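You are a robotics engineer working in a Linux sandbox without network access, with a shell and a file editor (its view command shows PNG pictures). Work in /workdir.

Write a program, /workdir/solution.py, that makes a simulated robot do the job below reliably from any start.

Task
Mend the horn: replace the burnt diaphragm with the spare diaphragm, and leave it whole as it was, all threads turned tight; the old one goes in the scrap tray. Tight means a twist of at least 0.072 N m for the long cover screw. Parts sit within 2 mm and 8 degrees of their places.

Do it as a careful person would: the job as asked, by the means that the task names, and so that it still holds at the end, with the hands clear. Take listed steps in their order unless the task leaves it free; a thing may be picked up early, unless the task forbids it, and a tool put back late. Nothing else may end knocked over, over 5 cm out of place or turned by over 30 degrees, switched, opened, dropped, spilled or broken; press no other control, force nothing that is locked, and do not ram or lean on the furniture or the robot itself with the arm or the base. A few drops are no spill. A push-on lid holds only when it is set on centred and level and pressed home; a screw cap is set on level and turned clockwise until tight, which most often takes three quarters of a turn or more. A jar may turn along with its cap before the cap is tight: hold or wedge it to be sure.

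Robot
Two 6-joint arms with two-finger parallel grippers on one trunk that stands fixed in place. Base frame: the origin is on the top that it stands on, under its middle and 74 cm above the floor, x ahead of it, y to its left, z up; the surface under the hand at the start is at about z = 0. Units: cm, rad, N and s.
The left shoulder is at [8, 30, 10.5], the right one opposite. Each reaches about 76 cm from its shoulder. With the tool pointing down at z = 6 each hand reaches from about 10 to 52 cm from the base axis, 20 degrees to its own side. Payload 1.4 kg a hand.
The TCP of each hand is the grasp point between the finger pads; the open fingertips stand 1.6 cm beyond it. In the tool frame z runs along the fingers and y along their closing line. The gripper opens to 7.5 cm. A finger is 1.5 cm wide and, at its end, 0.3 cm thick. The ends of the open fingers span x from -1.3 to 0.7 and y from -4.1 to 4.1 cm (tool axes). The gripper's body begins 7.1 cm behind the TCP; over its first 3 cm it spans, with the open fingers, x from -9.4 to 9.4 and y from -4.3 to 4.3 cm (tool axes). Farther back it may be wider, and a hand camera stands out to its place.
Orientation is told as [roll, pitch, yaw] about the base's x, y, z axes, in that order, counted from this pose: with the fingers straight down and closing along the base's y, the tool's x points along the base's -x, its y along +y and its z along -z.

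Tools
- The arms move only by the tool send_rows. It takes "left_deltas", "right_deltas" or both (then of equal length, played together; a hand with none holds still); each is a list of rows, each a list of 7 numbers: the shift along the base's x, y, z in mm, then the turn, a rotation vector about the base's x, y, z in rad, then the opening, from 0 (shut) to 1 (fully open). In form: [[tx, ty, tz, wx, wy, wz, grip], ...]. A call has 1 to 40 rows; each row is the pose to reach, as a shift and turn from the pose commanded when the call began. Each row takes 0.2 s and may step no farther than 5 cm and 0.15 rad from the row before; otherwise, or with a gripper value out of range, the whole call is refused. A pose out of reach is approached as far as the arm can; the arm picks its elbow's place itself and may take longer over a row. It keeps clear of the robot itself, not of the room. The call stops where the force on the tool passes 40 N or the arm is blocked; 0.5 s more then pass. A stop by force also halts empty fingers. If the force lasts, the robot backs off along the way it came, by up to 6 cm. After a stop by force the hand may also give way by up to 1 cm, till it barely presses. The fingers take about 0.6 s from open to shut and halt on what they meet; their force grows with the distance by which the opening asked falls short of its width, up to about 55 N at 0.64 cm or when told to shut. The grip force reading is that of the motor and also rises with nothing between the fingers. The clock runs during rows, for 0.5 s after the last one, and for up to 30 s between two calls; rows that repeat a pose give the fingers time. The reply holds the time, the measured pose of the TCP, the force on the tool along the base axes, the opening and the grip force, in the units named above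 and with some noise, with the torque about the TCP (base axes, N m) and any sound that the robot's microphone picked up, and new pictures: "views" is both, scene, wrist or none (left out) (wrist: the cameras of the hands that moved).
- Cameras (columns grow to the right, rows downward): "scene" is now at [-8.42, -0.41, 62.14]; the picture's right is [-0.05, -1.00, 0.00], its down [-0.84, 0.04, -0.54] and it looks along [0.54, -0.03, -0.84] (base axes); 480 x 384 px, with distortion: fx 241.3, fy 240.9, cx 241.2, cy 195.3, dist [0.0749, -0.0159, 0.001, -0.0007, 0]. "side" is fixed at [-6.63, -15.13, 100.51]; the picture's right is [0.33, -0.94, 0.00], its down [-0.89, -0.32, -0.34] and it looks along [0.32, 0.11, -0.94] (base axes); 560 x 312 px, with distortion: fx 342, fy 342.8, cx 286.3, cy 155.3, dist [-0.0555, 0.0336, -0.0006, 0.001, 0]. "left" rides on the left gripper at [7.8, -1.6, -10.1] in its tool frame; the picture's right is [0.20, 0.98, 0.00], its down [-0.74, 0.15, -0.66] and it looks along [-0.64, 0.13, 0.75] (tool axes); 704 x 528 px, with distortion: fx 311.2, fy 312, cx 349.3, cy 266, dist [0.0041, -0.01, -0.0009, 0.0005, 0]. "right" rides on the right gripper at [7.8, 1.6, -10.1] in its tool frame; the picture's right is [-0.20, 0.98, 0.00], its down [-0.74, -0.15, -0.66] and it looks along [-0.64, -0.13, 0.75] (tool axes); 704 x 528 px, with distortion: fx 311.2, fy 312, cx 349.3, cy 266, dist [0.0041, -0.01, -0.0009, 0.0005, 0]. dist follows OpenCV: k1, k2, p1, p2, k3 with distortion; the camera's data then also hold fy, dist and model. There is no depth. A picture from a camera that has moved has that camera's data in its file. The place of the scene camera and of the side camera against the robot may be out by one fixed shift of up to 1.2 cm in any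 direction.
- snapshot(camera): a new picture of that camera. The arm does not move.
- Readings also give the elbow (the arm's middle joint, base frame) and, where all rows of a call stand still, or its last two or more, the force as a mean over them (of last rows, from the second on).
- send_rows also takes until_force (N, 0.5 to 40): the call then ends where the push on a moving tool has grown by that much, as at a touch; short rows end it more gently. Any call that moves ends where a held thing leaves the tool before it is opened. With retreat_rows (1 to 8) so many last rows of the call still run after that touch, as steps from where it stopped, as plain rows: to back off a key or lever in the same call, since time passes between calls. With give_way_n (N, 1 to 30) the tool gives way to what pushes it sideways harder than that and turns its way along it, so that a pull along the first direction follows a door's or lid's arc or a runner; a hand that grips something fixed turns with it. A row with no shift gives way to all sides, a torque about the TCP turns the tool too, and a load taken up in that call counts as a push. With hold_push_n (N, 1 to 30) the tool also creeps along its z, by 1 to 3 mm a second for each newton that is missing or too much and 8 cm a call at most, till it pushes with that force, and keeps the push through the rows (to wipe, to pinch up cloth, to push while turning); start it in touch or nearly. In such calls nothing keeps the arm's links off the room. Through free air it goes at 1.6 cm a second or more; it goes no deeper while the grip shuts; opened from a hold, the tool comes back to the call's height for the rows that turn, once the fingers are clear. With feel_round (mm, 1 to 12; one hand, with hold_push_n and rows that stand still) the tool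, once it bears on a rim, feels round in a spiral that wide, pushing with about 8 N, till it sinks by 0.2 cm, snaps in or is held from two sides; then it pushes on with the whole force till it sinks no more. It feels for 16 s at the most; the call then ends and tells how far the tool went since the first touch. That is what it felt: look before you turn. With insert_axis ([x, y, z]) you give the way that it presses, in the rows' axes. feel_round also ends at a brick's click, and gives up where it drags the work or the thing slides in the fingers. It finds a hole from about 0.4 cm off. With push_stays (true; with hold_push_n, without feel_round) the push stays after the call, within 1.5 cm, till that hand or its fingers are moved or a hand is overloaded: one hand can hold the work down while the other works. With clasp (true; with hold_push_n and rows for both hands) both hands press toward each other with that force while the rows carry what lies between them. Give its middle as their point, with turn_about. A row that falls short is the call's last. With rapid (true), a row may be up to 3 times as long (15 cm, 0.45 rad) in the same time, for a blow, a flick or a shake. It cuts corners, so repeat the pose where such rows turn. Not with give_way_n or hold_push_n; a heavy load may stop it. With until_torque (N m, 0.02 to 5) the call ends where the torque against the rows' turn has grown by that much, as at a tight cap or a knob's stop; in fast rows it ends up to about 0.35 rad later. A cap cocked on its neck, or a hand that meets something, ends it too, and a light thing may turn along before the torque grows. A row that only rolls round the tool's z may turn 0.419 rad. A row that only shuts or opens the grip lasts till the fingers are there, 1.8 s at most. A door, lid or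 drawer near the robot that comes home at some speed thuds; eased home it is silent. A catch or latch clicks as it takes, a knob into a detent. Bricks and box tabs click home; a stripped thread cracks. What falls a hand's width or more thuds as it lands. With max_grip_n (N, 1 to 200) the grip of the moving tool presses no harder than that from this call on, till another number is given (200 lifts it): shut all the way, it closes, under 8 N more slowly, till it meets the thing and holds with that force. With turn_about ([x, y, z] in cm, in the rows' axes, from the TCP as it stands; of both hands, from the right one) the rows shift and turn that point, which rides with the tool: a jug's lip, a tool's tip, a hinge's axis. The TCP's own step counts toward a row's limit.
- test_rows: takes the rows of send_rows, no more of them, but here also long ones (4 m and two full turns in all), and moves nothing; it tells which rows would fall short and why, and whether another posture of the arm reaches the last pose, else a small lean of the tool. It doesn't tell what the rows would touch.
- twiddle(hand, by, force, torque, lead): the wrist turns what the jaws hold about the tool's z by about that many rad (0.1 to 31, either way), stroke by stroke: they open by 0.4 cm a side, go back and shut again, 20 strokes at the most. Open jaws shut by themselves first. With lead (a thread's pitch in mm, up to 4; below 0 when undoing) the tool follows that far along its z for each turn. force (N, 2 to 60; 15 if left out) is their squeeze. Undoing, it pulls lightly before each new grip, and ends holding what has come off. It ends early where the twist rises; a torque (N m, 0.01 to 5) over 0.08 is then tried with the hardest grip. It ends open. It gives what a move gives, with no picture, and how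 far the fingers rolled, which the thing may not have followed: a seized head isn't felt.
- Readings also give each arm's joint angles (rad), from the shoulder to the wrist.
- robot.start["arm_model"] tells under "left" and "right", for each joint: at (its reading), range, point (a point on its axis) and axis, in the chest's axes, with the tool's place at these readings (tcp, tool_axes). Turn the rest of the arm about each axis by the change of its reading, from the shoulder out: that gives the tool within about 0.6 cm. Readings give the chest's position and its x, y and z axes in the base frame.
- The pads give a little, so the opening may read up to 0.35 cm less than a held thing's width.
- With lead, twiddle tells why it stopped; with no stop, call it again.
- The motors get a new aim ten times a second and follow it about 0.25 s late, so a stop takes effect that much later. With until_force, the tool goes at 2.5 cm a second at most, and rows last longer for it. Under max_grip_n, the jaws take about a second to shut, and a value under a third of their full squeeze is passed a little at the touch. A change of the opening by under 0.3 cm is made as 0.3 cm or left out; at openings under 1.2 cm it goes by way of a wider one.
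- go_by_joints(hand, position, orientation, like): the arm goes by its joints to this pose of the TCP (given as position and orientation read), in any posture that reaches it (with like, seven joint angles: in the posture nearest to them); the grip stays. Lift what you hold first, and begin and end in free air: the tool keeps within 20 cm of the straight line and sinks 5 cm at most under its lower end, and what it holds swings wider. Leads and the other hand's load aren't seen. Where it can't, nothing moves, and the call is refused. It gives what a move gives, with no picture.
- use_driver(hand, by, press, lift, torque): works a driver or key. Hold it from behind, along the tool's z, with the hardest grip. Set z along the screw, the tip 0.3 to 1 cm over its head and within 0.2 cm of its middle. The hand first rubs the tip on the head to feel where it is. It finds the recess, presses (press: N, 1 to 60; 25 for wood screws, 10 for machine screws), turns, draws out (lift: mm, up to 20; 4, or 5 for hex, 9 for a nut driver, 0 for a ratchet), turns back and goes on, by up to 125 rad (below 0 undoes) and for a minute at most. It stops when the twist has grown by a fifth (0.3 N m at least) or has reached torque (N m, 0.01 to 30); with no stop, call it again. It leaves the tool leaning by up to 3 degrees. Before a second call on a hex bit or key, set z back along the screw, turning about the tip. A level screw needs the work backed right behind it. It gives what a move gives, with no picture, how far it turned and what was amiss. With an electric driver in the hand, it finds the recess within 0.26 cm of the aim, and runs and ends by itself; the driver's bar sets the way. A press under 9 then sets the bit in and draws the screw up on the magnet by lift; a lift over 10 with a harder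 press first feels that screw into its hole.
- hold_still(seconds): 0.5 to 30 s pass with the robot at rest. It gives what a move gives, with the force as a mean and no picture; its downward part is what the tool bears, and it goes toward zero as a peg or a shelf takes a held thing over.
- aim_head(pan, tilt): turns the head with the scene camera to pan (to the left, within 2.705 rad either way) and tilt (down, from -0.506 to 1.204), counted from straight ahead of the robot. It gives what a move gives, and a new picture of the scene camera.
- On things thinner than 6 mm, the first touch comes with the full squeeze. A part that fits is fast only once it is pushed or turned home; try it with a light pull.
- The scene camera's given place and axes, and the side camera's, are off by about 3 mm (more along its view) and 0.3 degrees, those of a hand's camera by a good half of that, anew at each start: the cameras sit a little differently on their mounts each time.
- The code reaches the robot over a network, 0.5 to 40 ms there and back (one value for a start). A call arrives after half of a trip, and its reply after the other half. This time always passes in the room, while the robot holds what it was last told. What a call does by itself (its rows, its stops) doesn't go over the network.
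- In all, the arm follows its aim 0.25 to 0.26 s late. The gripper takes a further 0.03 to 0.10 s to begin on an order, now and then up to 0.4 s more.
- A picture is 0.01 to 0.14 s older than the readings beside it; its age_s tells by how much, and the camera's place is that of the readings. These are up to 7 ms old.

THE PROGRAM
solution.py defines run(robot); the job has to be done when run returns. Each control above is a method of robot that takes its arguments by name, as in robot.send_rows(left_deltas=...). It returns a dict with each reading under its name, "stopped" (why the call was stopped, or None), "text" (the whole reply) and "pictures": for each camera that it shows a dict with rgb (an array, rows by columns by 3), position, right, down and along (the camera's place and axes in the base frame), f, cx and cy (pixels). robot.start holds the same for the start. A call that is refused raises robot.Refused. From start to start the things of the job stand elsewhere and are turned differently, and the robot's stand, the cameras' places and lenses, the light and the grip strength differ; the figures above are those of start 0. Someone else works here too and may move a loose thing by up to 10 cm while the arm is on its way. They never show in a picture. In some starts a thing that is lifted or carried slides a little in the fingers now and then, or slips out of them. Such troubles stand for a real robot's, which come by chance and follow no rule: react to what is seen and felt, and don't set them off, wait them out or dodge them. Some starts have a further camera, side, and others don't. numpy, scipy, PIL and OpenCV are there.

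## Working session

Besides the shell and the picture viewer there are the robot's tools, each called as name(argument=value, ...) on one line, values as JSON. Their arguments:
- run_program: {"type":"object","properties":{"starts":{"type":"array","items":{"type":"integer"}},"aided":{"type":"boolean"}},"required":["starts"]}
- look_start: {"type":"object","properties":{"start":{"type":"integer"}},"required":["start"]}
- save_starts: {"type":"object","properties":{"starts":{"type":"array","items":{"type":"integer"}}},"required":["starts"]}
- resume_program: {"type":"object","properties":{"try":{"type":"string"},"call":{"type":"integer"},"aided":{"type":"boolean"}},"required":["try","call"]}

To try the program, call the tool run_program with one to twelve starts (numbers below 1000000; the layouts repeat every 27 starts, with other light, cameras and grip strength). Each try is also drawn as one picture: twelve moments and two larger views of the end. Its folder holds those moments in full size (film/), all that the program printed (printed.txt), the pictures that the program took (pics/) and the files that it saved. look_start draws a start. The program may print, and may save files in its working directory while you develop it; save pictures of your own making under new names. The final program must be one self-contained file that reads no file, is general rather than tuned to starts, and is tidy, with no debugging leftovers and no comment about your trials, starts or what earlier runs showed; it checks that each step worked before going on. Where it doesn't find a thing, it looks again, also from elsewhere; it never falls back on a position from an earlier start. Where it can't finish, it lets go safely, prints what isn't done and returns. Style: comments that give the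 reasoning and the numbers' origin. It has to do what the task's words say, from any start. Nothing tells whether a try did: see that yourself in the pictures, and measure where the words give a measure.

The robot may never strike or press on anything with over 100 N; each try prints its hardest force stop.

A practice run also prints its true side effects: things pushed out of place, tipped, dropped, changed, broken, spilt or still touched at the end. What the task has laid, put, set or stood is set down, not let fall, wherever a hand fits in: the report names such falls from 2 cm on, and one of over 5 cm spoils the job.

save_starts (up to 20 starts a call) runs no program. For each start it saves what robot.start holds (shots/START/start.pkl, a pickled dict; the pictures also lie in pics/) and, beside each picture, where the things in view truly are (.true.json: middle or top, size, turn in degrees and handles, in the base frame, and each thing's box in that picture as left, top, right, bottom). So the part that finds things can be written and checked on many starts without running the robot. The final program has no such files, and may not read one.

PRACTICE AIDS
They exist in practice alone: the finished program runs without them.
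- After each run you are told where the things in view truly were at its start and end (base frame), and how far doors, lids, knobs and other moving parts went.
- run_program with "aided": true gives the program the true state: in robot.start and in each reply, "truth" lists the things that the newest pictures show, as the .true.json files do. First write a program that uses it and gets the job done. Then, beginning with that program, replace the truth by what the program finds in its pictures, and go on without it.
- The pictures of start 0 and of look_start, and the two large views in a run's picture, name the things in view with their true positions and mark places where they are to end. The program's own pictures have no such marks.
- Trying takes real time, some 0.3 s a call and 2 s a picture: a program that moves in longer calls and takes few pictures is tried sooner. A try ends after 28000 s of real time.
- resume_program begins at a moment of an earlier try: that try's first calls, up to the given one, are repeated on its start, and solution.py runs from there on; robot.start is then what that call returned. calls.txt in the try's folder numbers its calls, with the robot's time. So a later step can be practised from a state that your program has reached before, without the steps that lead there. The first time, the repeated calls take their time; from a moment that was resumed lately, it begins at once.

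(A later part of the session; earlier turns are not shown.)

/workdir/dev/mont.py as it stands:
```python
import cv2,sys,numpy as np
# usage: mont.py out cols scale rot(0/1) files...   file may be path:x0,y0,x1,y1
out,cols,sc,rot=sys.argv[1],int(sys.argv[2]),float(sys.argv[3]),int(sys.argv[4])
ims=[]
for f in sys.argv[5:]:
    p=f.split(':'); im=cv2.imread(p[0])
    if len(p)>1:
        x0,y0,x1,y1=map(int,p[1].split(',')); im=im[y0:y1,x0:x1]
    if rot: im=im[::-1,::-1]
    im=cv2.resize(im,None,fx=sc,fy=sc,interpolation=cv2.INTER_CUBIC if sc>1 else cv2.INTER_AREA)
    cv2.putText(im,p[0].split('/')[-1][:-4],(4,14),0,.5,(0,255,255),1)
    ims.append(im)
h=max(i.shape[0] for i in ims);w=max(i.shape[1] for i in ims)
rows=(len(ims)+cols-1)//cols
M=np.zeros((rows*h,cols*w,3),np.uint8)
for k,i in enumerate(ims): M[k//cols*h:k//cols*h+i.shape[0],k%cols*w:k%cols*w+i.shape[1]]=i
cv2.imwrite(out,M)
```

```bash
cd /workdir && cut -c1-260 runs/011_start0/printed.txt | head -56; python3 dev/mont.py v/a.png 4 0.6 0 runs/011_start0/fit0[3-9].png runs/011_start0/fit1*.png
```

```text
shake right t 4.0 n 1 [ 39.74 -29.51  11.64]  lead [0. 0. 0. 0. 0. 0.] trim [ 0. -3. -5. -2.  0.  2.] F [-2.0, -1.2, 0.2] w 7.51
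shake left t 8.0 n 2 [39.77 29.49 11.23]  lead [0. 0. 0. 0. 0. 0.] trim [-1. -5.  5. -2. -2. -1.] F [2.4, 0.4, 0.4] w 7.51
 right t 9.8 n 3 [ 30.98 -21.86  15.97]  lead [  4. -11.  11.  -7.  -4.  -5.] trim [ -7.   2. -11.   6.  -6.  -9.] F [3.9, 0.8, 3.5] w 7.51
 see 0 right horn share 0.98 n 179 step [ 7.72 10.26  7.61  1.85 -1.97 -0.84] sd [21.35 16.78 15.88  2.65  3.35  2.75]
 see 0 right cover share 0.80 n 56 step [-0.27  0.35 -0.15 -0.07 -0.02 -0.02] sd [0.5  0.49 0.5  0.27 0.26 0.61]
empty right t 15.9 n 6 [ 35.69 -13.54  27.26]  lead [0. 0. 0. 0. 0. 0.] trim [ 2.  1. -1. -2.  1.  2.] F [-1.2, -0.1, -1.6] w 7.51
REPLY t: 19.4 | right_position: [35.43, -12.92, 27.94] | right_orientation: [0.036, -0.832, 0.478] | right_ft_force: [-0.1, -0.1, -1.0] | right_mean force: [-0.87, -0.57, -1.53] | right_ft_torque: [0.01, 0.0, 0.01] | right_gripper_width: 7.51 | right_finger_fo
q [ 518.8  -209.81 1568.55  949.36 1564.56   27.66] aim-q [ 2.23  1.15 -0.67 -1.85  0.89  2.14]
 see 1 right horn share 0.99 n 186 step [ 1.51  1.74  2.72  0.2  -0.07 -0.22] sd [2.97 2.33 3.   0.38 0.5  0.41]
 see 1 right cover share 0.81 n 91 step [ 0.15 -0.03  0.16  0.01  0.03 -0.08] sd [0.43 0.41 0.42 0.23 0.23 0.43]
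 see 2 right block share 0.98 n 120 step [ -4.37 -10.19  -1.58  -0.45   0.64  -0.22] sd [5.2  7.37 3.05 0.8  0.56 2.96]
 see 2 right driver share 0.97 n 203 step [ 0.49 -0.03  0.1  -0.89  0.3  -0.23] sd [1.08 1.09 0.64 1.18 1.15 2.86]
 see 3 right block share 0.99 n 105 step [-0.39 -0.48  0.72 -0.76  0.04  0.79] sd [1.6  3.67 1.7  0.38 0.33 0.68]
 see 3 right driver share 0.94 n 171 step [ 0.75 -0.67 -0.51  0.01  0.11  0.22] sd [0.8  0.78 0.46 0.36 0.34 0.38]
 see 4 right block share 0.47 n 25 step [-1.06  0.79 -1.74  0.03  0.24 -0.09] sd [1.25 0.68 1.55 0.22 0.3  0.19]
 see 4 right driver share 0.94 n 170 step [ 1.13  1.77  1.13 -0.13 -0.06  0.  ] sd [1.34 0.7  1.39 0.19 0.35 0.33]
at right t 29.8 n 16 [ 43.73 -43.99  17.14] miss [-0.86 -0.03  1.57  0.01 -0.19  0.06] lead [  4.  11. -11.  -7.   4.   5.] trim [ 1. -1. -4. -2.  4.  0.] F [-3.2, 0.2, -1.4] w 7.51
 see 5 right block share 1.00 n 33 step [ 0.41  0.36  0.97 -0.03 -0.12  0.05] sd [0.99 0.64 1.06 0.22 0.24 0.19]
 see 5 right driver share 0.93 n 167 step [-0.08 -0.34 -0.63 -0.08 -0.12  0.07] sd [0.88 0.39 0.43 0.15 0.26 0.28]
True
settled right t 30.7 n 18 [ 43.86 -43.97  17.04] miss [0.56 0.12 0.75 0.22 0.04 0.03] lead [  2.  11. -11.  -7.  -4.   4.] trim [ 1. -3.  0. -3.  2.  0.] F [-2.3, 0.3, -2.0] w 7.51
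gripped right t 32.2 n 19 [ 43.97 -44.    17.14]  lead [  2.  11. -11.  -1.  -4.   3.] trim [ 1. -3.  0. -3.  2.  0.] F [-1.5, -0.5, 0.0] w 4.16
 see 6 right driver share 0.98 n 105 step [-0.03 -0.04  0.04 -0.06 -0.07 -0.46] sd [1.6  1.53 0.59 0.59 0.61 1.16]
 see 6 right block share 1.00 n 30 step [ 0.05  0.23  0.32 -0.06 -0.02  0.05] sd [0.6  0.36 0.36 0.21 0.19 0.16]
   T {'name': 'electric cross screwdriver', 'centre': [43.6, -43.1, 15.9], 'yaw': -14.0, 'tilt': 1, 'foot_top_z': [9.2, 22.6]}
   T {'name': 'electric cross screwdriver shaft', 'centre': [43.5, -43.2, 5.5], 'axis': [0.01, 0.01, 1.0], 'pivot': [43.4, -43.2, 0.6], 'now': 0.1}
   T {'name': 'tool block', 'centre': [47.6, -44.2, 3.5], 'yaw': -13.0, 'tilt': 0, 'foot_top_z': [0.0, 7.0]}
   T {'name': 'screw block', 'centre': [26.8, 6.0, 1.3], 'yaw': -90.0, 'tilt': 0, 'foot_top_z': [0.0, 2.6]}
lift right t 33.1 n 21 [ 43.81 -44.3   17.3 ] miss [ 0.09  0.12 -1.28 -0.23  0.23 -0.02] lead [ -4. -11. -11.   7.  -4.   5.] trim [-2. -5. -2. -2. -4.  0.] F [2.7, -1.1, -3.2] w 4.16
   tip [ 42.88 -44.16   0.73] [ -0.25   0.21 -13.9 ]
lift right t 33.8 n 22 [ 43.76 -44.3   18.2 ] miss [-0.44  0.08  4.76 -0.19 -0.34 -0.03] lead [ -4. -11. -11.   7.  -4.   5.] trim [ -2.   1.   7. -11.  -5.   0.] F [3.3, -1.1, -3.3] w 4.16
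   tip [ 42.99 -44.15   1.63] [ -0.15  -0.37 -13.91]
lift right t 34.5 n 23 [ 43.72 -44.37  18.83] miss [-0.86 -0.57  2.03  0.05 -0.21 -0.2 ] lead [ -4.  11. -11.   7.  -3.   3.] trim [  1.   6.   9. -14.  -5.   0.] F [-4.0, 2.1, -6.5] w 4.16
   tip [ 42.91 -44.14   2.26] [  0.07  -0.21 -14.08]
lift right t 35.5 n 24 [ 43.92 -44.25  19.91] miss [ 1.13  0.62 -2.1   0.1   0.18  0.14] lead [  4.  11. -11.   7.   4.  -5.] trim [ -1.   0.   8. -11.  -4.   0.] F [-3.2, 1.9, -5.6] w 4.16
   tip [ 43.   -44.01   3.35] [  0.08   0.19 -13.74]
lift right t 36.6 n 25 [ 43.75 -44.36  22.22] miss [-0.55 -0.5   1.   -0.1  -0.15 -0.04] lead [ -4.  11. -11.   7.   4.  -4.] trim [  0.   4.   7. -10.  -4.   0.] F [-2.1, 1.6, -6.4] w 4.16
   tip [ 42.92 -44.18   5.66] [ -0.08  -0.16 -13.92]
lift right t 37.5 n 26 [ 43.73 -44.22  23.96] miss [-0.71  0.92 -1.68  0.21  0.31  0.13] lead [  3.  11. -11.   7.   4.   5.] trim [  0.   3.   4. -14.  -3.   1.] F [-3.5, 1.2, -6.5] w 4.16
   tip [ 42.77 -43.95   7.4 ] [  0.17   0.34 -13.75]
lift right t 38.5 n 27 [ 43.71 -44.2   25.65] miss [-0.95  1.1   0.3   0.11  0.23  0.01] lead [  2.  11. -11.   7.   4.   3.] trim [  0.   3.   8. -22.  -4.   1.] F [-3.4, 1.1, -6.1] w 4.16
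   tip [ 42.77 -43.96   9.09] [  0.09   0.25 -13.87]
 see 7 right driver share 0.99 n 107 step [ 0.14 -0.02 -0.01  0.04 -0.04  0.12] sd [0.98 0.37 0.29 0.19 0.41 0.4 ]
   T {'name': 'electric cross screwdriver', 'centre': [43.2, -43.3, 24.2], 'yaw': -13.0, 'tilt': 1, 'foot_top_z': [17.4, 31.0]}
   T {'name': 'electric cross screwdriver shaft', 'centre': [43.0, -43.1, 13.8], 'axis': [0.01, -0.02, 1.0], 'pivot': [43.0, -43.0, 8.9], 'now': 0.1}
   T {'name': 'tool block', 'centre': [47.5, -44.2, 3.5], 'yaw': -13.0, 'tilt': 0, 'foot_top_z': [0.0, 7.0]}
   T {'name': 'screw block', 'centre': [26.8, 6.0, 1.3], 'yaw': -90.0, 'tilt': 0, 'foot_top_z': [0.0, 2.6]}
loaded right t 47.4 n 31 [ 35.24 -13.16  27.87]  lead [0. 0. 0. 0. 0. 0.] trim [ -5.   0.  14. -30.  -4.  -3.] F [1.1, 1.2, 0.0] w 4.16
REPLY t: 50.9 | right_position: [35.01, -12.48, 28.5] | right_orientation: [0.031, -0.813, 0.496] | right_ft_force: [1.5, 1.1, -1.3] | right_mean force: [0.87, 1.12, -0.92] | right_ft_torque: [0.0, 0.03, -0.04] | right_gripper_width: 4.16 | right_finger_force:
q [ 539.54 -187.15 1513.47 1000.02 1571.53   30.58] aim-q [ -5.46 -17.12  -6.61 -45.26  -4.28  -2.58] torques [  -0.   -139.6  -161.7   -61.28   -0.51    0.54]
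 see 8 right driver share 0.96 n 104 step [ 0.21 -0.   -0.    0.02 -0.08  0.07] sd [0.86 0.3  0.26 0.16 0.36 0.3 ]
TIP [ 34.32 -13.74  11.32] [ 0.49  0.47 57.  ] truth ([34.0, -13.8, 11.2], array([ 0.57,  1.14, 57.  ])) horn [37.77 -9.99  0.  ]
 see 9 left horn share 0.99 n 214 step [-1.6  -4.73  0.77 -0.21  1.31  2.07] sd [21.56 16.07 17.7   2.73  3.74  2.44]
 see 9 left cover share 0.70 n 83 step [-0.1   0.12  0.34 -0.22 -0.06  0.03] sd [0.41 0.49 0.46 0.34 0.24 0.38]
 see 9 left driver share 0.88 n 67 step [-5.04  1.65 -2.08 -0.    0.35  0.53] sd [3.22 2.12 4.18 0.32 0.84 0.51]
TIP [ 33.79 -13.82  11.14] [ 0.86  0.71 56.99] truth ([34.0, -13.8, 11.2], array([ 0.57,  1.14, 57.  ])) horn [37.76 -9.99  0.  ]
```

View /workdir/v/a.png

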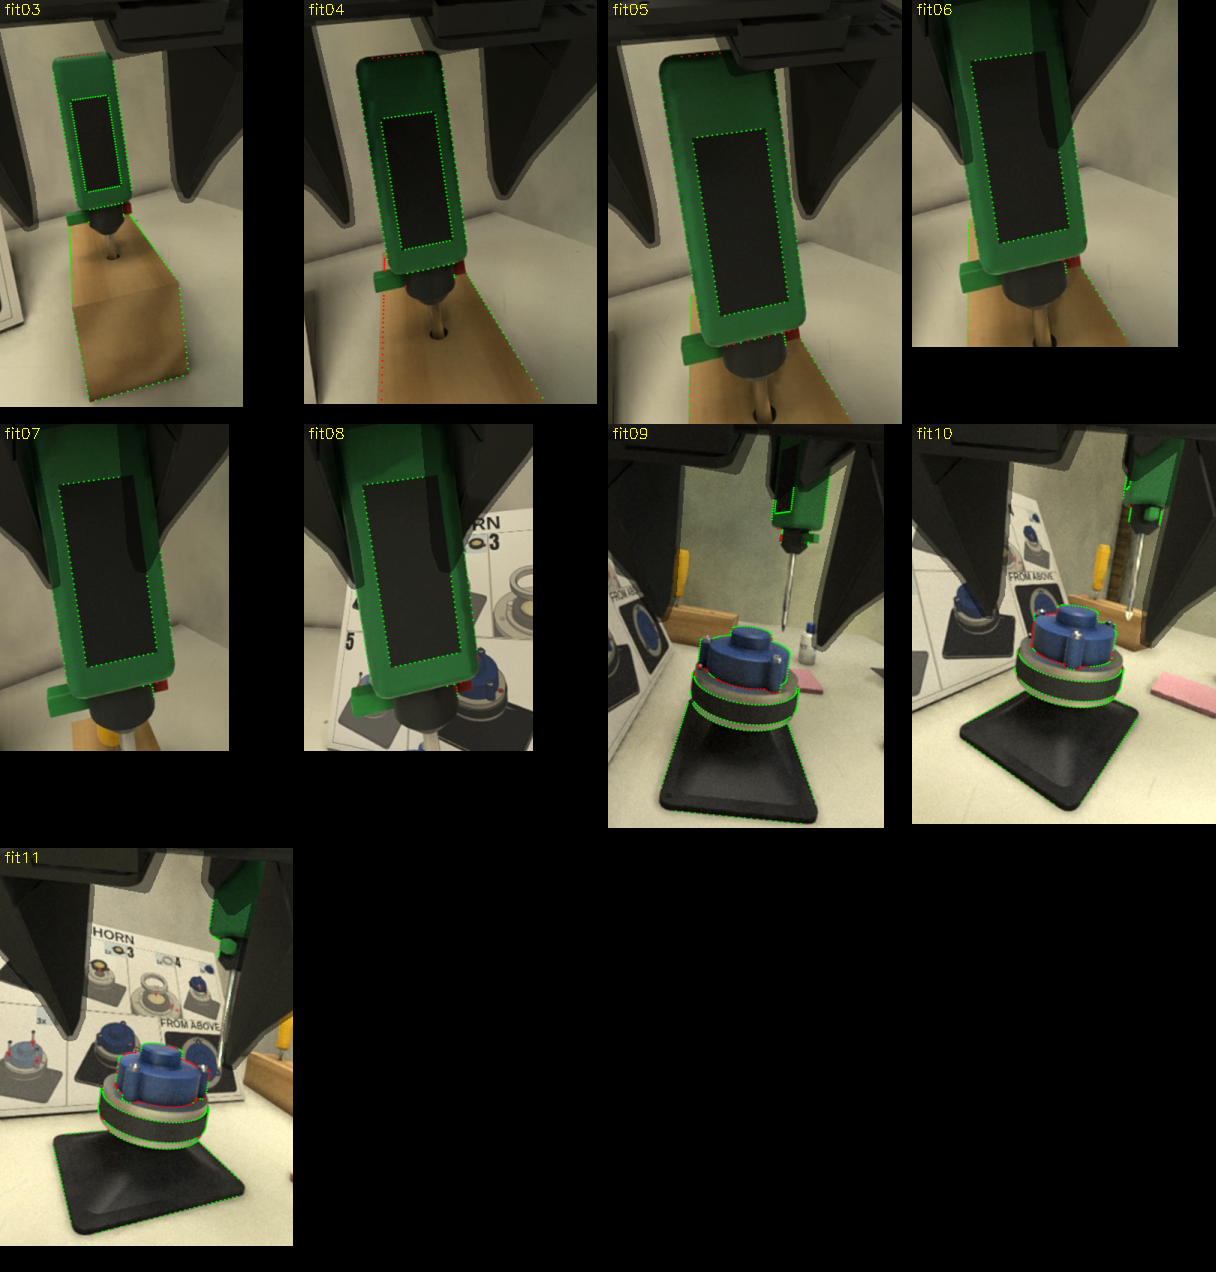

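```bash
cd /workdir && ls . src dev runs && wc -l src/* dev/*.py && cat src/a_head.py src/b_vision.py
```

```text
.:
dev
pics
runs
shots
solution.py
src
start0
v

dev:
__pycache__
base.py
build.py
cal0.pkl
cam.py
ex.py
exj.py
fing.py
finger0.pkl
fit.py
kin.py
lib.py
mont.py
t1.py
t2.py
t3.py
t4.py
t5.py
t6.py
t7.py
t8.py
t9.py

runs:
003_start0
004_start0
005_start0
006_start0
007_start0
008_start0
009_start0
010_start0
011_start0

src:
a_head.py
b_vision.py
c_arm.py
d_models.py
   71 src/a_head.py
  334 src/b_vision.py
  278 src/c_arm.py
   33 src/d_models.py
   32 dev/base.py
    5 dev/build.py
   12 dev/cam.py
   42 dev/ex.py
   54 dev/exj.py
   44 dev/fing.py
  188 dev/fit.py
   36 dev/kin.py
   56 dev/lib.py
   17 dev/mont.py
   52 dev/t1.py
   37 dev/t2.py
   16 dev/t3.py
   17 dev/t4.py
   11 dev/t5.py
   20 dev/t6.py
   36 dev/t7.py
   23 dev/t8.py
   29 dev/t9.py
 1443 total
import itertools

import cv2
import numpy as np


# ---------------------------------------------------------------- geometry
# Poses are 4 x 4 matrices; lengths are in cm and angles in rad throughout.

UP = np.array([0., 0., 1.])


def rot(w):
    return cv2.Rodrigues(np.array(w, float))[0]


def rotvec(R):
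    sine = np.array([R[2, 1] - R[1, 2], R[0, 2] - R[2, 0], R[1, 0] - R[0, 1]]) / 2
    size = np.linalg.norm(sine)
    angle = np.arctan2(size, (np.trace(R) - 1) / 2)
    return sine * angle / max(size, 1e-12) if angle < 3 else cv2.Rodrigues(np.array(R))[0].ravel()


def frame(R=np.eye(3), p=(0, 0, 0)):
    T = np.eye(4)
    T[:3, :3], T[:3, 3] = R, p
    return T


def shift(x=0., y=0., z=0.):
    return frame(p=(x, y, z))


def upright(p, yaw=0.):
    return frame(rot(yaw * UP), p)


def inv(T):
    return frame(T[:3, :3].T, -T[:3, :3].T @ T[:3, 3])


def apply(T, points):
    return np.asarray(points, float) @ T[:3, :3].T + T[:3, 3]


def nudge(T, d):
    """T shifted by d[:3] and turned by d[3:], both in its own axes."""
    return T @ frame(rot(d[3:]), d[:3])


def gap(A, B):
    """The nudge that takes A to B."""
    D = inv(A) @ B
    return np.r_[D[:3, 3], rotvec(D[:3, :3])]


def blend(A, B, share):
    return nudge(A, share * gap(A, B))


def yaw_of(T):
    return np.arctan2(T[1, 0], T[0, 0])


def wrap(angle):
    return (angle + np.pi) % (2 * np.pi) - np.pi


def hand_pose(p, heading, tilt):
    """TCP at p, closing line level, fingers leaning by tilt from straight down toward heading."""
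    return frame(rot(heading * UP) @ rot([0, -tilt, 0]) @ np.diag([-1., 1., -1.]), p)


# ---------------------------------------------------------------- pictures

class View:
    """One picture with its lens. Colours are kept as (brightness, blueness, redness)."""

    def __init__(self, picture):
        self.focal = np.array([picture['f'], picture.get('fy', picture['f'])])
        self.centre = np.array([picture['cx'], picture['cy']])
        self.dist = np.array(picture.get('dist', np.zeros(5)), float)
        u, _, vt = np.linalg.svd(np.array([picture[k] for k in ('right', 'down', 'along')], float).T)
        self.pose = frame(u @ vt, picture['position'])
        self.rgb = picture['rgb'].astype(np.float32)
        r, g, b = np.moveaxis(self.rgb, 2, 0)
        self.colour = cv2.GaussianBlur(np.dstack([.3 * r + .5 * g + .2 * b, b - (r + g) / 2, r - g]), (0, 0), .7)
        self.light = cv2.blur(self.colour[..., 0], (9, 9))
        self.hidden = np.zeros(r.shape, bool)

    def pixel(self, points):
        """Pixels of points in the camera's axes (OpenCV's lens model)."""
        a, b = np.moveaxis(points[..., :2] / np.maximum(points[..., 2:], .1), -1, 0)
        k1, k2, p1, p2, k3 = self.dist
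        r2 = np.minimum(a * a + b * b, 3.)
        k = 1 + r2 * (k1 + r2 * (k2 + r2 * k3))
        return np.stack([a * k + 2 * p1 * a * b + p2 * (r2 + 2 * a * a),
                         b * k + p1 * (r2 + 2 * b * b) + 2 * p2 * a * b], -1) * self.focal + self.centre

    def ray(self, pixels):
        pixels = np.asarray(pixels, float)
        ray = np.concatenate([(pixels - self.centre) / self.focal, np.ones_like(pixels[..., :1])], -1)
        for _ in range(6):
            ray[..., :2] += (pixels - self.pixel(ray)) / self.focal
        return ray

    def shows(self, pixels, border=4):
        rows, columns = self.hidden.shape
        u, v = np.round(pixels).astype(int).T
        inside = (u >= border) & (v >= border) & (u < columns - border) & (v < rows - border)
        return inside & ~self.hidden[v.clip(0, rows - 1), u.clip(0, columns - 1)]

    def sample(self, pixels):
        pixels = pixels.astype(np.float32)
        return cv2.remap(self.colour, pixels[..., 0], pixels[..., 1], cv2.INTER_LINEAR,
                         borderMode=cv2.BORDER_REPLICATE)


# Mean and spread of each material's (brightness, blueness, redness), read off the pictures.
MATERIALS = {
    'table': ((150, -30, 6), (40, 11, 4)), 'black': ((30, -2, 0), (12, 5, 4)),
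    'steel': ((115, -15, 3), (40, 22, 6)), 'blue': ((55, 50, -22), (22, 14, 9)),
    'red': ((85, -45, 110), (30, 20, 25)), 'wood': ((105, -54, 28), (30, 12, 6)),
    'chrome': ((120, -8, 0), (60, 12, 6)), 'grey': ((55, -2, 0), (14, 6, 4)),
    'gold': ((95, -50, 12), (50, 20, 10)), 'white': ((165, -20, 3), (35, 12, 6)),
    'green': ((65, -15, -50), (22, 12, 14)), 'pink': ((150, -10, 55), (35, 12, 12))}
MEAN, SPREAD = np.array(list(MATERIALS.values()), float).transpose(1, 0, 2)


def line_points(a, b, step):
    """Points along a line, each with the line's direction: rows of six."""
    length = np.linalg.norm(b - a)
    shares = np.linspace(0, 1, int(length / step) + 3)[1:-1, None]
    return np.c_[a + shares * (b - a), 0 * shares + (b - a) / length]


def grazing(eye, centre, radius):
    """The two directions from a circle's centre to where lines from eye touch it."""
    away = eye - centre
    swing = np.arccos(min(1, radius / np.linalg.norm(away)))
    return [np.array([np.cos(a), np.sin(a)]) for a in np.arctan2(away[1], away[0]) + np.array([swing, -swing])]


def slab(eye, rays, low, high):
    a, b = (low - eye) / rays, (high - eye) / rays
    return np.minimum(a, b), np.maximum(a, b)


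class Box:
    """A box between x, y and z limits whose edges are rounded by fillet.

    Outline points lie step apart and keep trim away from the corners; with step 0 it only hides things.
    """

    def __init__(self, material, x, y, z, fillet=0., trim=0., step=.3):
        self.material = list(MATERIALS).index(material)
        limits = np.array([(-e, e) if np.isscalar(e) else e for e in (x, y, z)], float)
        self.middle, self.core = limits.mean(1), np.ptp(limits, axis=1) / 2 - fillet
        self.fillet, self.trim, self.step = fillet, trim, step
        self.faces = np.eye(3)
        if fillet:
            slants = [[np.cos(a), np.sin(a), 0] for a in np.pi / 8 * np.array([1, 2, 3, 5, 6, 7])]
            self.faces = np.vstack([self.faces] + [np.roll(slants, k, axis=1) for k in range(3)])

    def hit(self, eye, rays):
        """How far along each ray it is met; inf where it is missed."""
        half = abs(self.faces) @ self.core + self.fillet
        enter, leave = slab(self.faces @ (eye - self.middle), rays @ self.faces.T, -half, half)
        enter, leave = enter.max(1), leave.min(1)
        return np.where((enter < leave) & (enter > 0), enter, np.inf)

    def outline(self, eye):
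        parts = [np.zeros((0, 6))]
        for k, signs in itertools.product(range(3 if self.step else 0), itertools.product((1, -1), repeat=2)):
            others = [(k + 1) % 3, (k + 2) % 3]
            corner = self.core[others] * signs
            outs = grazing((eye - self.middle)[others], corner, self.fillet) if self.fillet else [np.zeros(2)]
            for out in outs:
                if (out * signs >= 0).all() and self.core[k] > self.trim:
                    a, b = [np.roll([end * (self.core[k] - self.trim), *(corner + self.fillet * out)], k)
                            for end in (-1, 1)]
                    parts.append(line_points(self.middle + a, self.middle + b, self.step))
        return np.vstack(parts)

    def distance(self, points):
        beyond = abs(points - self.middle) - self.core
        return np.linalg.norm(np.maximum(beyond, 0), axis=1) + np.minimum(beyond.max(1), 0) - self.fillet


class Drum:
    """An upright cylinder, or with a bore a tube.

    edges names those that show as sharp lines: top, bottom, sides, inner top (i), inner bottom (j).
    """

    def __init__(self, material, radius, z, at=(0, 0), bore=0., edges='tbs', step=.3):
        self.material = list(MATERIALS).index(material)
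        self.radius, self.z, self.at = radius, z, np.array(at, float)
        self.bore, self.edges, self.step = bore, edges, step

    def hit(self, eye, rays):
        def within(radius):
            o, d = eye[:2] - self.at, rays[:, :2]
            a, b = (d * d).sum(1), d @ o
            root = b * b - a * (o @ o - radius ** 2)
            half = np.sqrt(np.maximum(root, 0))
            return np.where(root > 0, (-b - half) / a, np.inf), np.where(root > 0, (half - b) / a, -np.inf)

        (a, b), (c, d) = slab(eye[2], rays[:, 2], *self.z), within(self.radius)
        enter, leave = np.maximum(a, c), np.minimum(b, d)
        if self.bore:
            a, b = within(self.bore)
            enter = np.where((enter > a) & (enter < b), b, enter)
        return np.where((enter < leave) & (enter > 0), enter, np.inf)

    def outline(self, eye):
        parts, (low, high) = [np.zeros((0, 6))], self.z
        for name, radius, z in (('t', self.radius, high), ('b', self.radius, low),
                                ('i', self.bore, high), ('j', self.bore, low)):
            if name in self.edges:
                a = np.linspace(0, 2 * np.pi, max(16, int(2 * np.pi * radius / self.step)), endpoint=False)
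                c, s = np.cos(a), np.sin(a)
                parts.append(np.c_[self.at + radius * np.c_[c, s], 0 * a + z, -s, c, 0 * a])
        for out in grazing(eye[:2], self.at, self.radius) if 's' in self.edges else []:
            foot = self.at + self.radius * out
            parts.append(line_points(np.r_[foot, low], np.r_[foot, high], self.step))
        return np.vstack(parts)

    def distance(self, points):
        beyond = np.c_[np.linalg.norm(points[:, :2] - self.at, axis=1) - self.radius,
                       np.maximum(self.z[0] - points[:, 2], points[:, 2] - self.z[1])]
        return np.linalg.norm(np.maximum(beyond, 0), axis=1) + np.minimum(beyond.max(1), 0)


def cast(scene, rays):
    """Depth and material of the first solid on each ray; scene lists (solids, their pose in the camera)."""
    depth, material = np.full(len(rays), np.inf), np.zeros(len(rays), int)
    for solids, T in scene:
        eye, turned = inv(T)[:3, 3], rays @ T[:3, :3] + 1e-9
        for solid in solids:
            reach = solid.hit(eye, turned)
            material[reach < depth] = solid.material
            depth = np.minimum(depth, reach)
    return depth, material


class Edges:
    """The points of a model's outline that are in sight and have a change of colour across them."""

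    def __init__(self, view, solids, T, others=()):
        rows = np.vstack([s.outline(inv(T)[:3, 3]) for s in solids])
        seen = apply(T, rows[:, :3])
        rows = rows[(seen[:, 2] > 2) & view.shows(view.pixel(seen))]
        seen = apply(T, rows[:, :3])
        pixels = view.pixel(seen)
        along = view.pixel(apply(T, rows[:, :3] + .01 * rows[:, 3:])) - pixels
        normals = np.c_[-along[:, 1], along[:, 0]] / (np.linalg.norm(along, axis=1, keepdims=True) + 1e-9)
        # Rays 0.4 and 2 px to either side tell whether the edge is hidden, and what lies beside it.
        rays, across = seen / seen[:, 2:], np.c_[normals / view.focal, np.zeros(len(rows))]
        depth, material = cast([(solids, T), *others], np.vstack([rays + k * across for k in (.4, -.4, 2, -2)]))
        depth, material = depth.reshape(4, -1)[:2], material.reshape(4, -1)
        keep = (depth.max(0) > seen[:, 2] - .15) & (depth.min(0) > seen[:, 2] - .6)
        keep &= (material[0] == material[2]) & (material[1] == material[3])
        step = MEAN[material[0]] - MEAN[material[1]]
        weights = step / (SPREAD[material[0]] ** 2 + SPREAD[material[1]] ** 2)
        contrast = (weights * step).sum(1)
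        keep &= contrast > 2
        self.points, self.pixels, self.normals = rows[keep, :3], pixels[keep], normals[keep]
        # The expected step scores 1; in shade, where all steps are smaller, they count for more.
        expected = (MEAN[material[0], 0] + MEAN[material[1], 0])[keep] / 2
        light = view.light[tuple(np.round(self.pixels).astype(int).T[::-1])]
        self.weights = weights[keep] * (np.clip((expected + 25) / (light + 25), .8, 1.7) / contrast[keep])[:, None]


def match(view, pixels, normals, weights, reach):
    """For each point the nearby picture edge along its normal, and how much it is trusted (0 to 1)."""
    offsets = np.arange(-reach, reach + .01, .5)
    across, along = normals[:, None], np.c_[normals[:, 1], -normals[:, 0]][:, None]
    at = pixels[:, None] + offsets[:, None] * across
    step = sum(view.sample(at + k * along + 1.2 * across) - view.sample(at + k * along - 1.2 * across)
               for k in (-1.5, 0, 1.5)) / 3
    strength = (step * weights[:, None]).sum(2)
    before, here, after = strength[:, :-2], strength[:, 1:-1], strength[:, 2:]
    score = np.where((here >= before) & (here > after),
                     np.minimum(here, .6) * (1 - .5 * (offsets[1:-1] / reach) ** 2), -1)
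    best = np.arange(len(pixels)), score.argmax(1)
    bend = np.minimum(before[best] - 2 * here[best] + after[best], -1e-6)
    offset = offsets[1:-1][best[1]] + .25 * (before[best] - after[best]) / bend
    trust = np.where(score[best] > 0, np.clip((here[best] - .1) / .3, 0, 1), 0)
    return pixels + np.where(trust > 0, offset, 0)[:, None] * normals, trust


def best_shift(view, edges, reach):
    """The shift in the picture, of up to reach pixels, at which the whole outline fits best."""
    smooth = cv2.GaussianBlur(view.colour, (0, 0), 1.8)
    slopes = [cv2.Sobel(smooth, -1, dx, 1 - dx) * .6 * ~view.hidden[..., None] for dx in (1, 0)]
    gx, gy = [np.pad(g, ((reach, reach), (reach, reach), (0, 0))) for g in slopes]
    some = slice(None, None, max(1, len(edges.pixels) // 200))
    score = 0
    for (u, v), (nx, ny), w in zip(np.round(edges.pixels[some]).astype(int), edges.normals[some], edges.weights[some]):
        window = np.s_[v:v + 2 * reach + 1:2, u:u + 2 * reach + 1:2]
        score = score + np.clip((gx[window] * nx + gy[window] * ny) @ w, -.15, .45)
    row, column = np.unravel_index(score.argmax(), score.shape)
    return np.array([2. * column - reach, 2. * row - reach])


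def pixel_slopes(view, T, points, normals):
    """How far each point moves along its normal in the picture for each of the six nudges of T."""
    seen = apply(T, points)
    base = view.pixel(seen)
    g = np.stack([((view.pixel(seen + 1e-3 * axis) - base) * normals).sum(1) * 1e3 for axis in T[:3, :3].T], 1)
    return base, np.c_[g, np.cross(points, g)]


class Fit:
    """The pose of a model in the camera that puts its outline on the picture's edges.

    guess and doubt (its covariance) are what is known beforehand. share is the part of the outline
    that ends within a pixel of an edge, count the number of such points.
    """
    # Neighbouring points err alike, so each counts as a measurement good to 0.8 px only.
    NOISE = .8

    def __init__(self, view, solids, guess, doubt, others=(), start=None):
        self.pose, self.doubt, self.share, self.count = guess if start is None else start, doubt, 0., 0
        known = np.linalg.inv(doubt)
        edges = Edges(view, solids, self.pose, others)
        if len(edges.points) < 12:
            return
        _, J = pixel_slopes(view, self.pose, edges.points, edges.normals)
        unsure = 3 * np.sqrt(((J @ doubt) * J).sum(1).max())
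        if unsure > 9 and start is None:
            wanted = edges.normals @ best_shift(view, edges, int(min(unsure, 70)))
            self.pose = nudge(guess, np.linalg.solve(J.T @ J / 50 + known, J.T @ wanted / 50))
        for reach in (9, 7, 5, 4, 3, 2.5, 2.5)[0 if unsure > 5 else 2:]:
            edges = Edges(view, solids, self.pose, others)
            if len(edges.points) < 12:
                return
            aims, trust = match(view, edges.pixels, edges.normals, edges.weights, reach)
            for _ in range(3):
                pixels, J = pixel_slopes(view, self.pose, edges.points, edges.normals)
                miss = ((aims - pixels) * edges.normals).sum(1)
                weight = trust / (1 + (4 * miss / reach) ** 2) ** 2 / (self.NOISE * reach / 2.5) ** 2
                info = J.T @ (J * weight[:, None]) + known
                self.pose = nudge(self.pose, np.linalg.solve(
                    info, J.T @ (weight * miss) + known @ gap(self.pose, guess)))
        self.good, self.points = (trust > .3) & (abs(miss) < 1), edges.points
        self.doubt, self.share, self.count = np.linalg.inv(info), self.good.mean(), int(self.good.sum())


# The two fingers as a hand camera sees them: corners in the right tool's axes, y counted from the
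# finger's inner face (measured from the pictures). The left hand is the mirror image.
FINGER_OUTLINES = (
    np.array([[-4.93, -.22, -3.15], [-.7, -.01, 1.66], [.49, -.06, 1.87], [.64, -.28, 1.74],
              [.65, -.75, -1.02], [.57, -2.36, -4.7], [.42, -2.49, -6.74]]),
    np.array([[.58, 2.5, -6.1], [.61, 2.5, -5.22], [.63, .74, -1.02], [.63, .26, 1.78],
              [.39, .02, 2.05], [-1.08, -.04, 1.14], [-6.37, .3, -4.77]]))


def finger_outlines(mirror, width):
    return [(outline + [0, side * width / 2, 0]) * [1, mirror, 1] for side, outline in zip((-1, 1), FINGER_OUTLINES)]


def hide_gripper(view, mount, mirror, width):
    """Mark the part of a hand camera's picture that the gripper itself covers."""
    w = width / 2
    first, second = finger_outlines(mirror, width)
    slide = np.array([[.5, -2.5 - w, -6.7], [.6, 3.7 - w, -6.2], [-2, 3.7 - w, -6.2], [.6, 3.7 - w, -7.6],
                      [.5, -2.5 - w, -7.2]]) * [1, mirror, 1]
    root = np.array([[.6, 2.5 + w, -6.1], [-6, 3.2 + w, -5.5], [-8, 3.2 + w, -7.2], [-8, w, -7.2],
                     [.6, w, -6.1]]) * [1, mirror, 1]
    body = np.array([[x, y, z] for x, z in ((.7, -7.4), (-8, -7), (2, -12)) for y in (4.4, -4.4)])
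    mask = np.zeros(view.hidden.shape, np.uint8)
    for corners in (first, second, slide, body, np.vstack([first[[0, 5, 6]], slide[:1]]),
                    np.vstack([second[[0, 6]], root])):
        pixels = view.pixel(apply(inv(mount), corners)).round().astype(np.int32)
        cv2.fillPoly(mask, [pixels if corners is first or corners is second else cv2.convexHull(pixels)], 1)
    mask[470:, 150:560] = 1
    view.hidden = cv2.dilate(mask, cv2.getStructuringElement(cv2.MORPH_ELLIPSE, (11, 11))) > 0


def fit_mount(view, given, mirror, width):
    """Where the camera really sits in the tool's axes: a millimetre or two from the given place."""
    points, directions = [], []
    for outline in finger_outlines(mirror, width):
        for a, b in zip(outline, outline[1:]):
            length = np.linalg.norm(b - a)
            for share in np.linspace(0, 1, max(2, int(length / .15)) + 2)[1:-1]:
                if (a + share * (b - a))[0] > -3:
                    points.append(apply(inv(given), a + share * (b - a)))
                    directions.append(given[:3, :3].T @ (b - a) / length)
    points, directions = np.array(points), np.array(directions)
    T, known = np.eye(4), np.diag(np.r_[[.2] * 3, [.004] * 3] ** -2)
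    for reach in (10, 8, 6, 4, 3, 2.5, 2.5):
        pixels = view.pixel(apply(T, points))
        along = view.pixel(apply(T, points + .01 * directions)) - pixels
        normals = mirror * np.c_[-along[:, 1], along[:, 0]] / np.linalg.norm(along, axis=1, keepdims=True)
        aims, trust = match(view, pixels, normals, np.tile([1 / 90, 0, 0], (len(points), 1)), reach)
        for _ in range(3):
            pixels, J = pixel_slopes(view, T, points, normals)
            miss = ((aims - pixels) * normals).sum(1)
            weight = trust / (1 + (4 * miss / reach) ** 2) ** 2 / (reach / 2.5) ** 2
            T = nudge(T, np.linalg.solve(J.T @ (J * weight[:, None]) + known,
                                         J.T @ (weight * miss) + known @ gap(T, np.eye(4))))
    return given @ inv(T)
```

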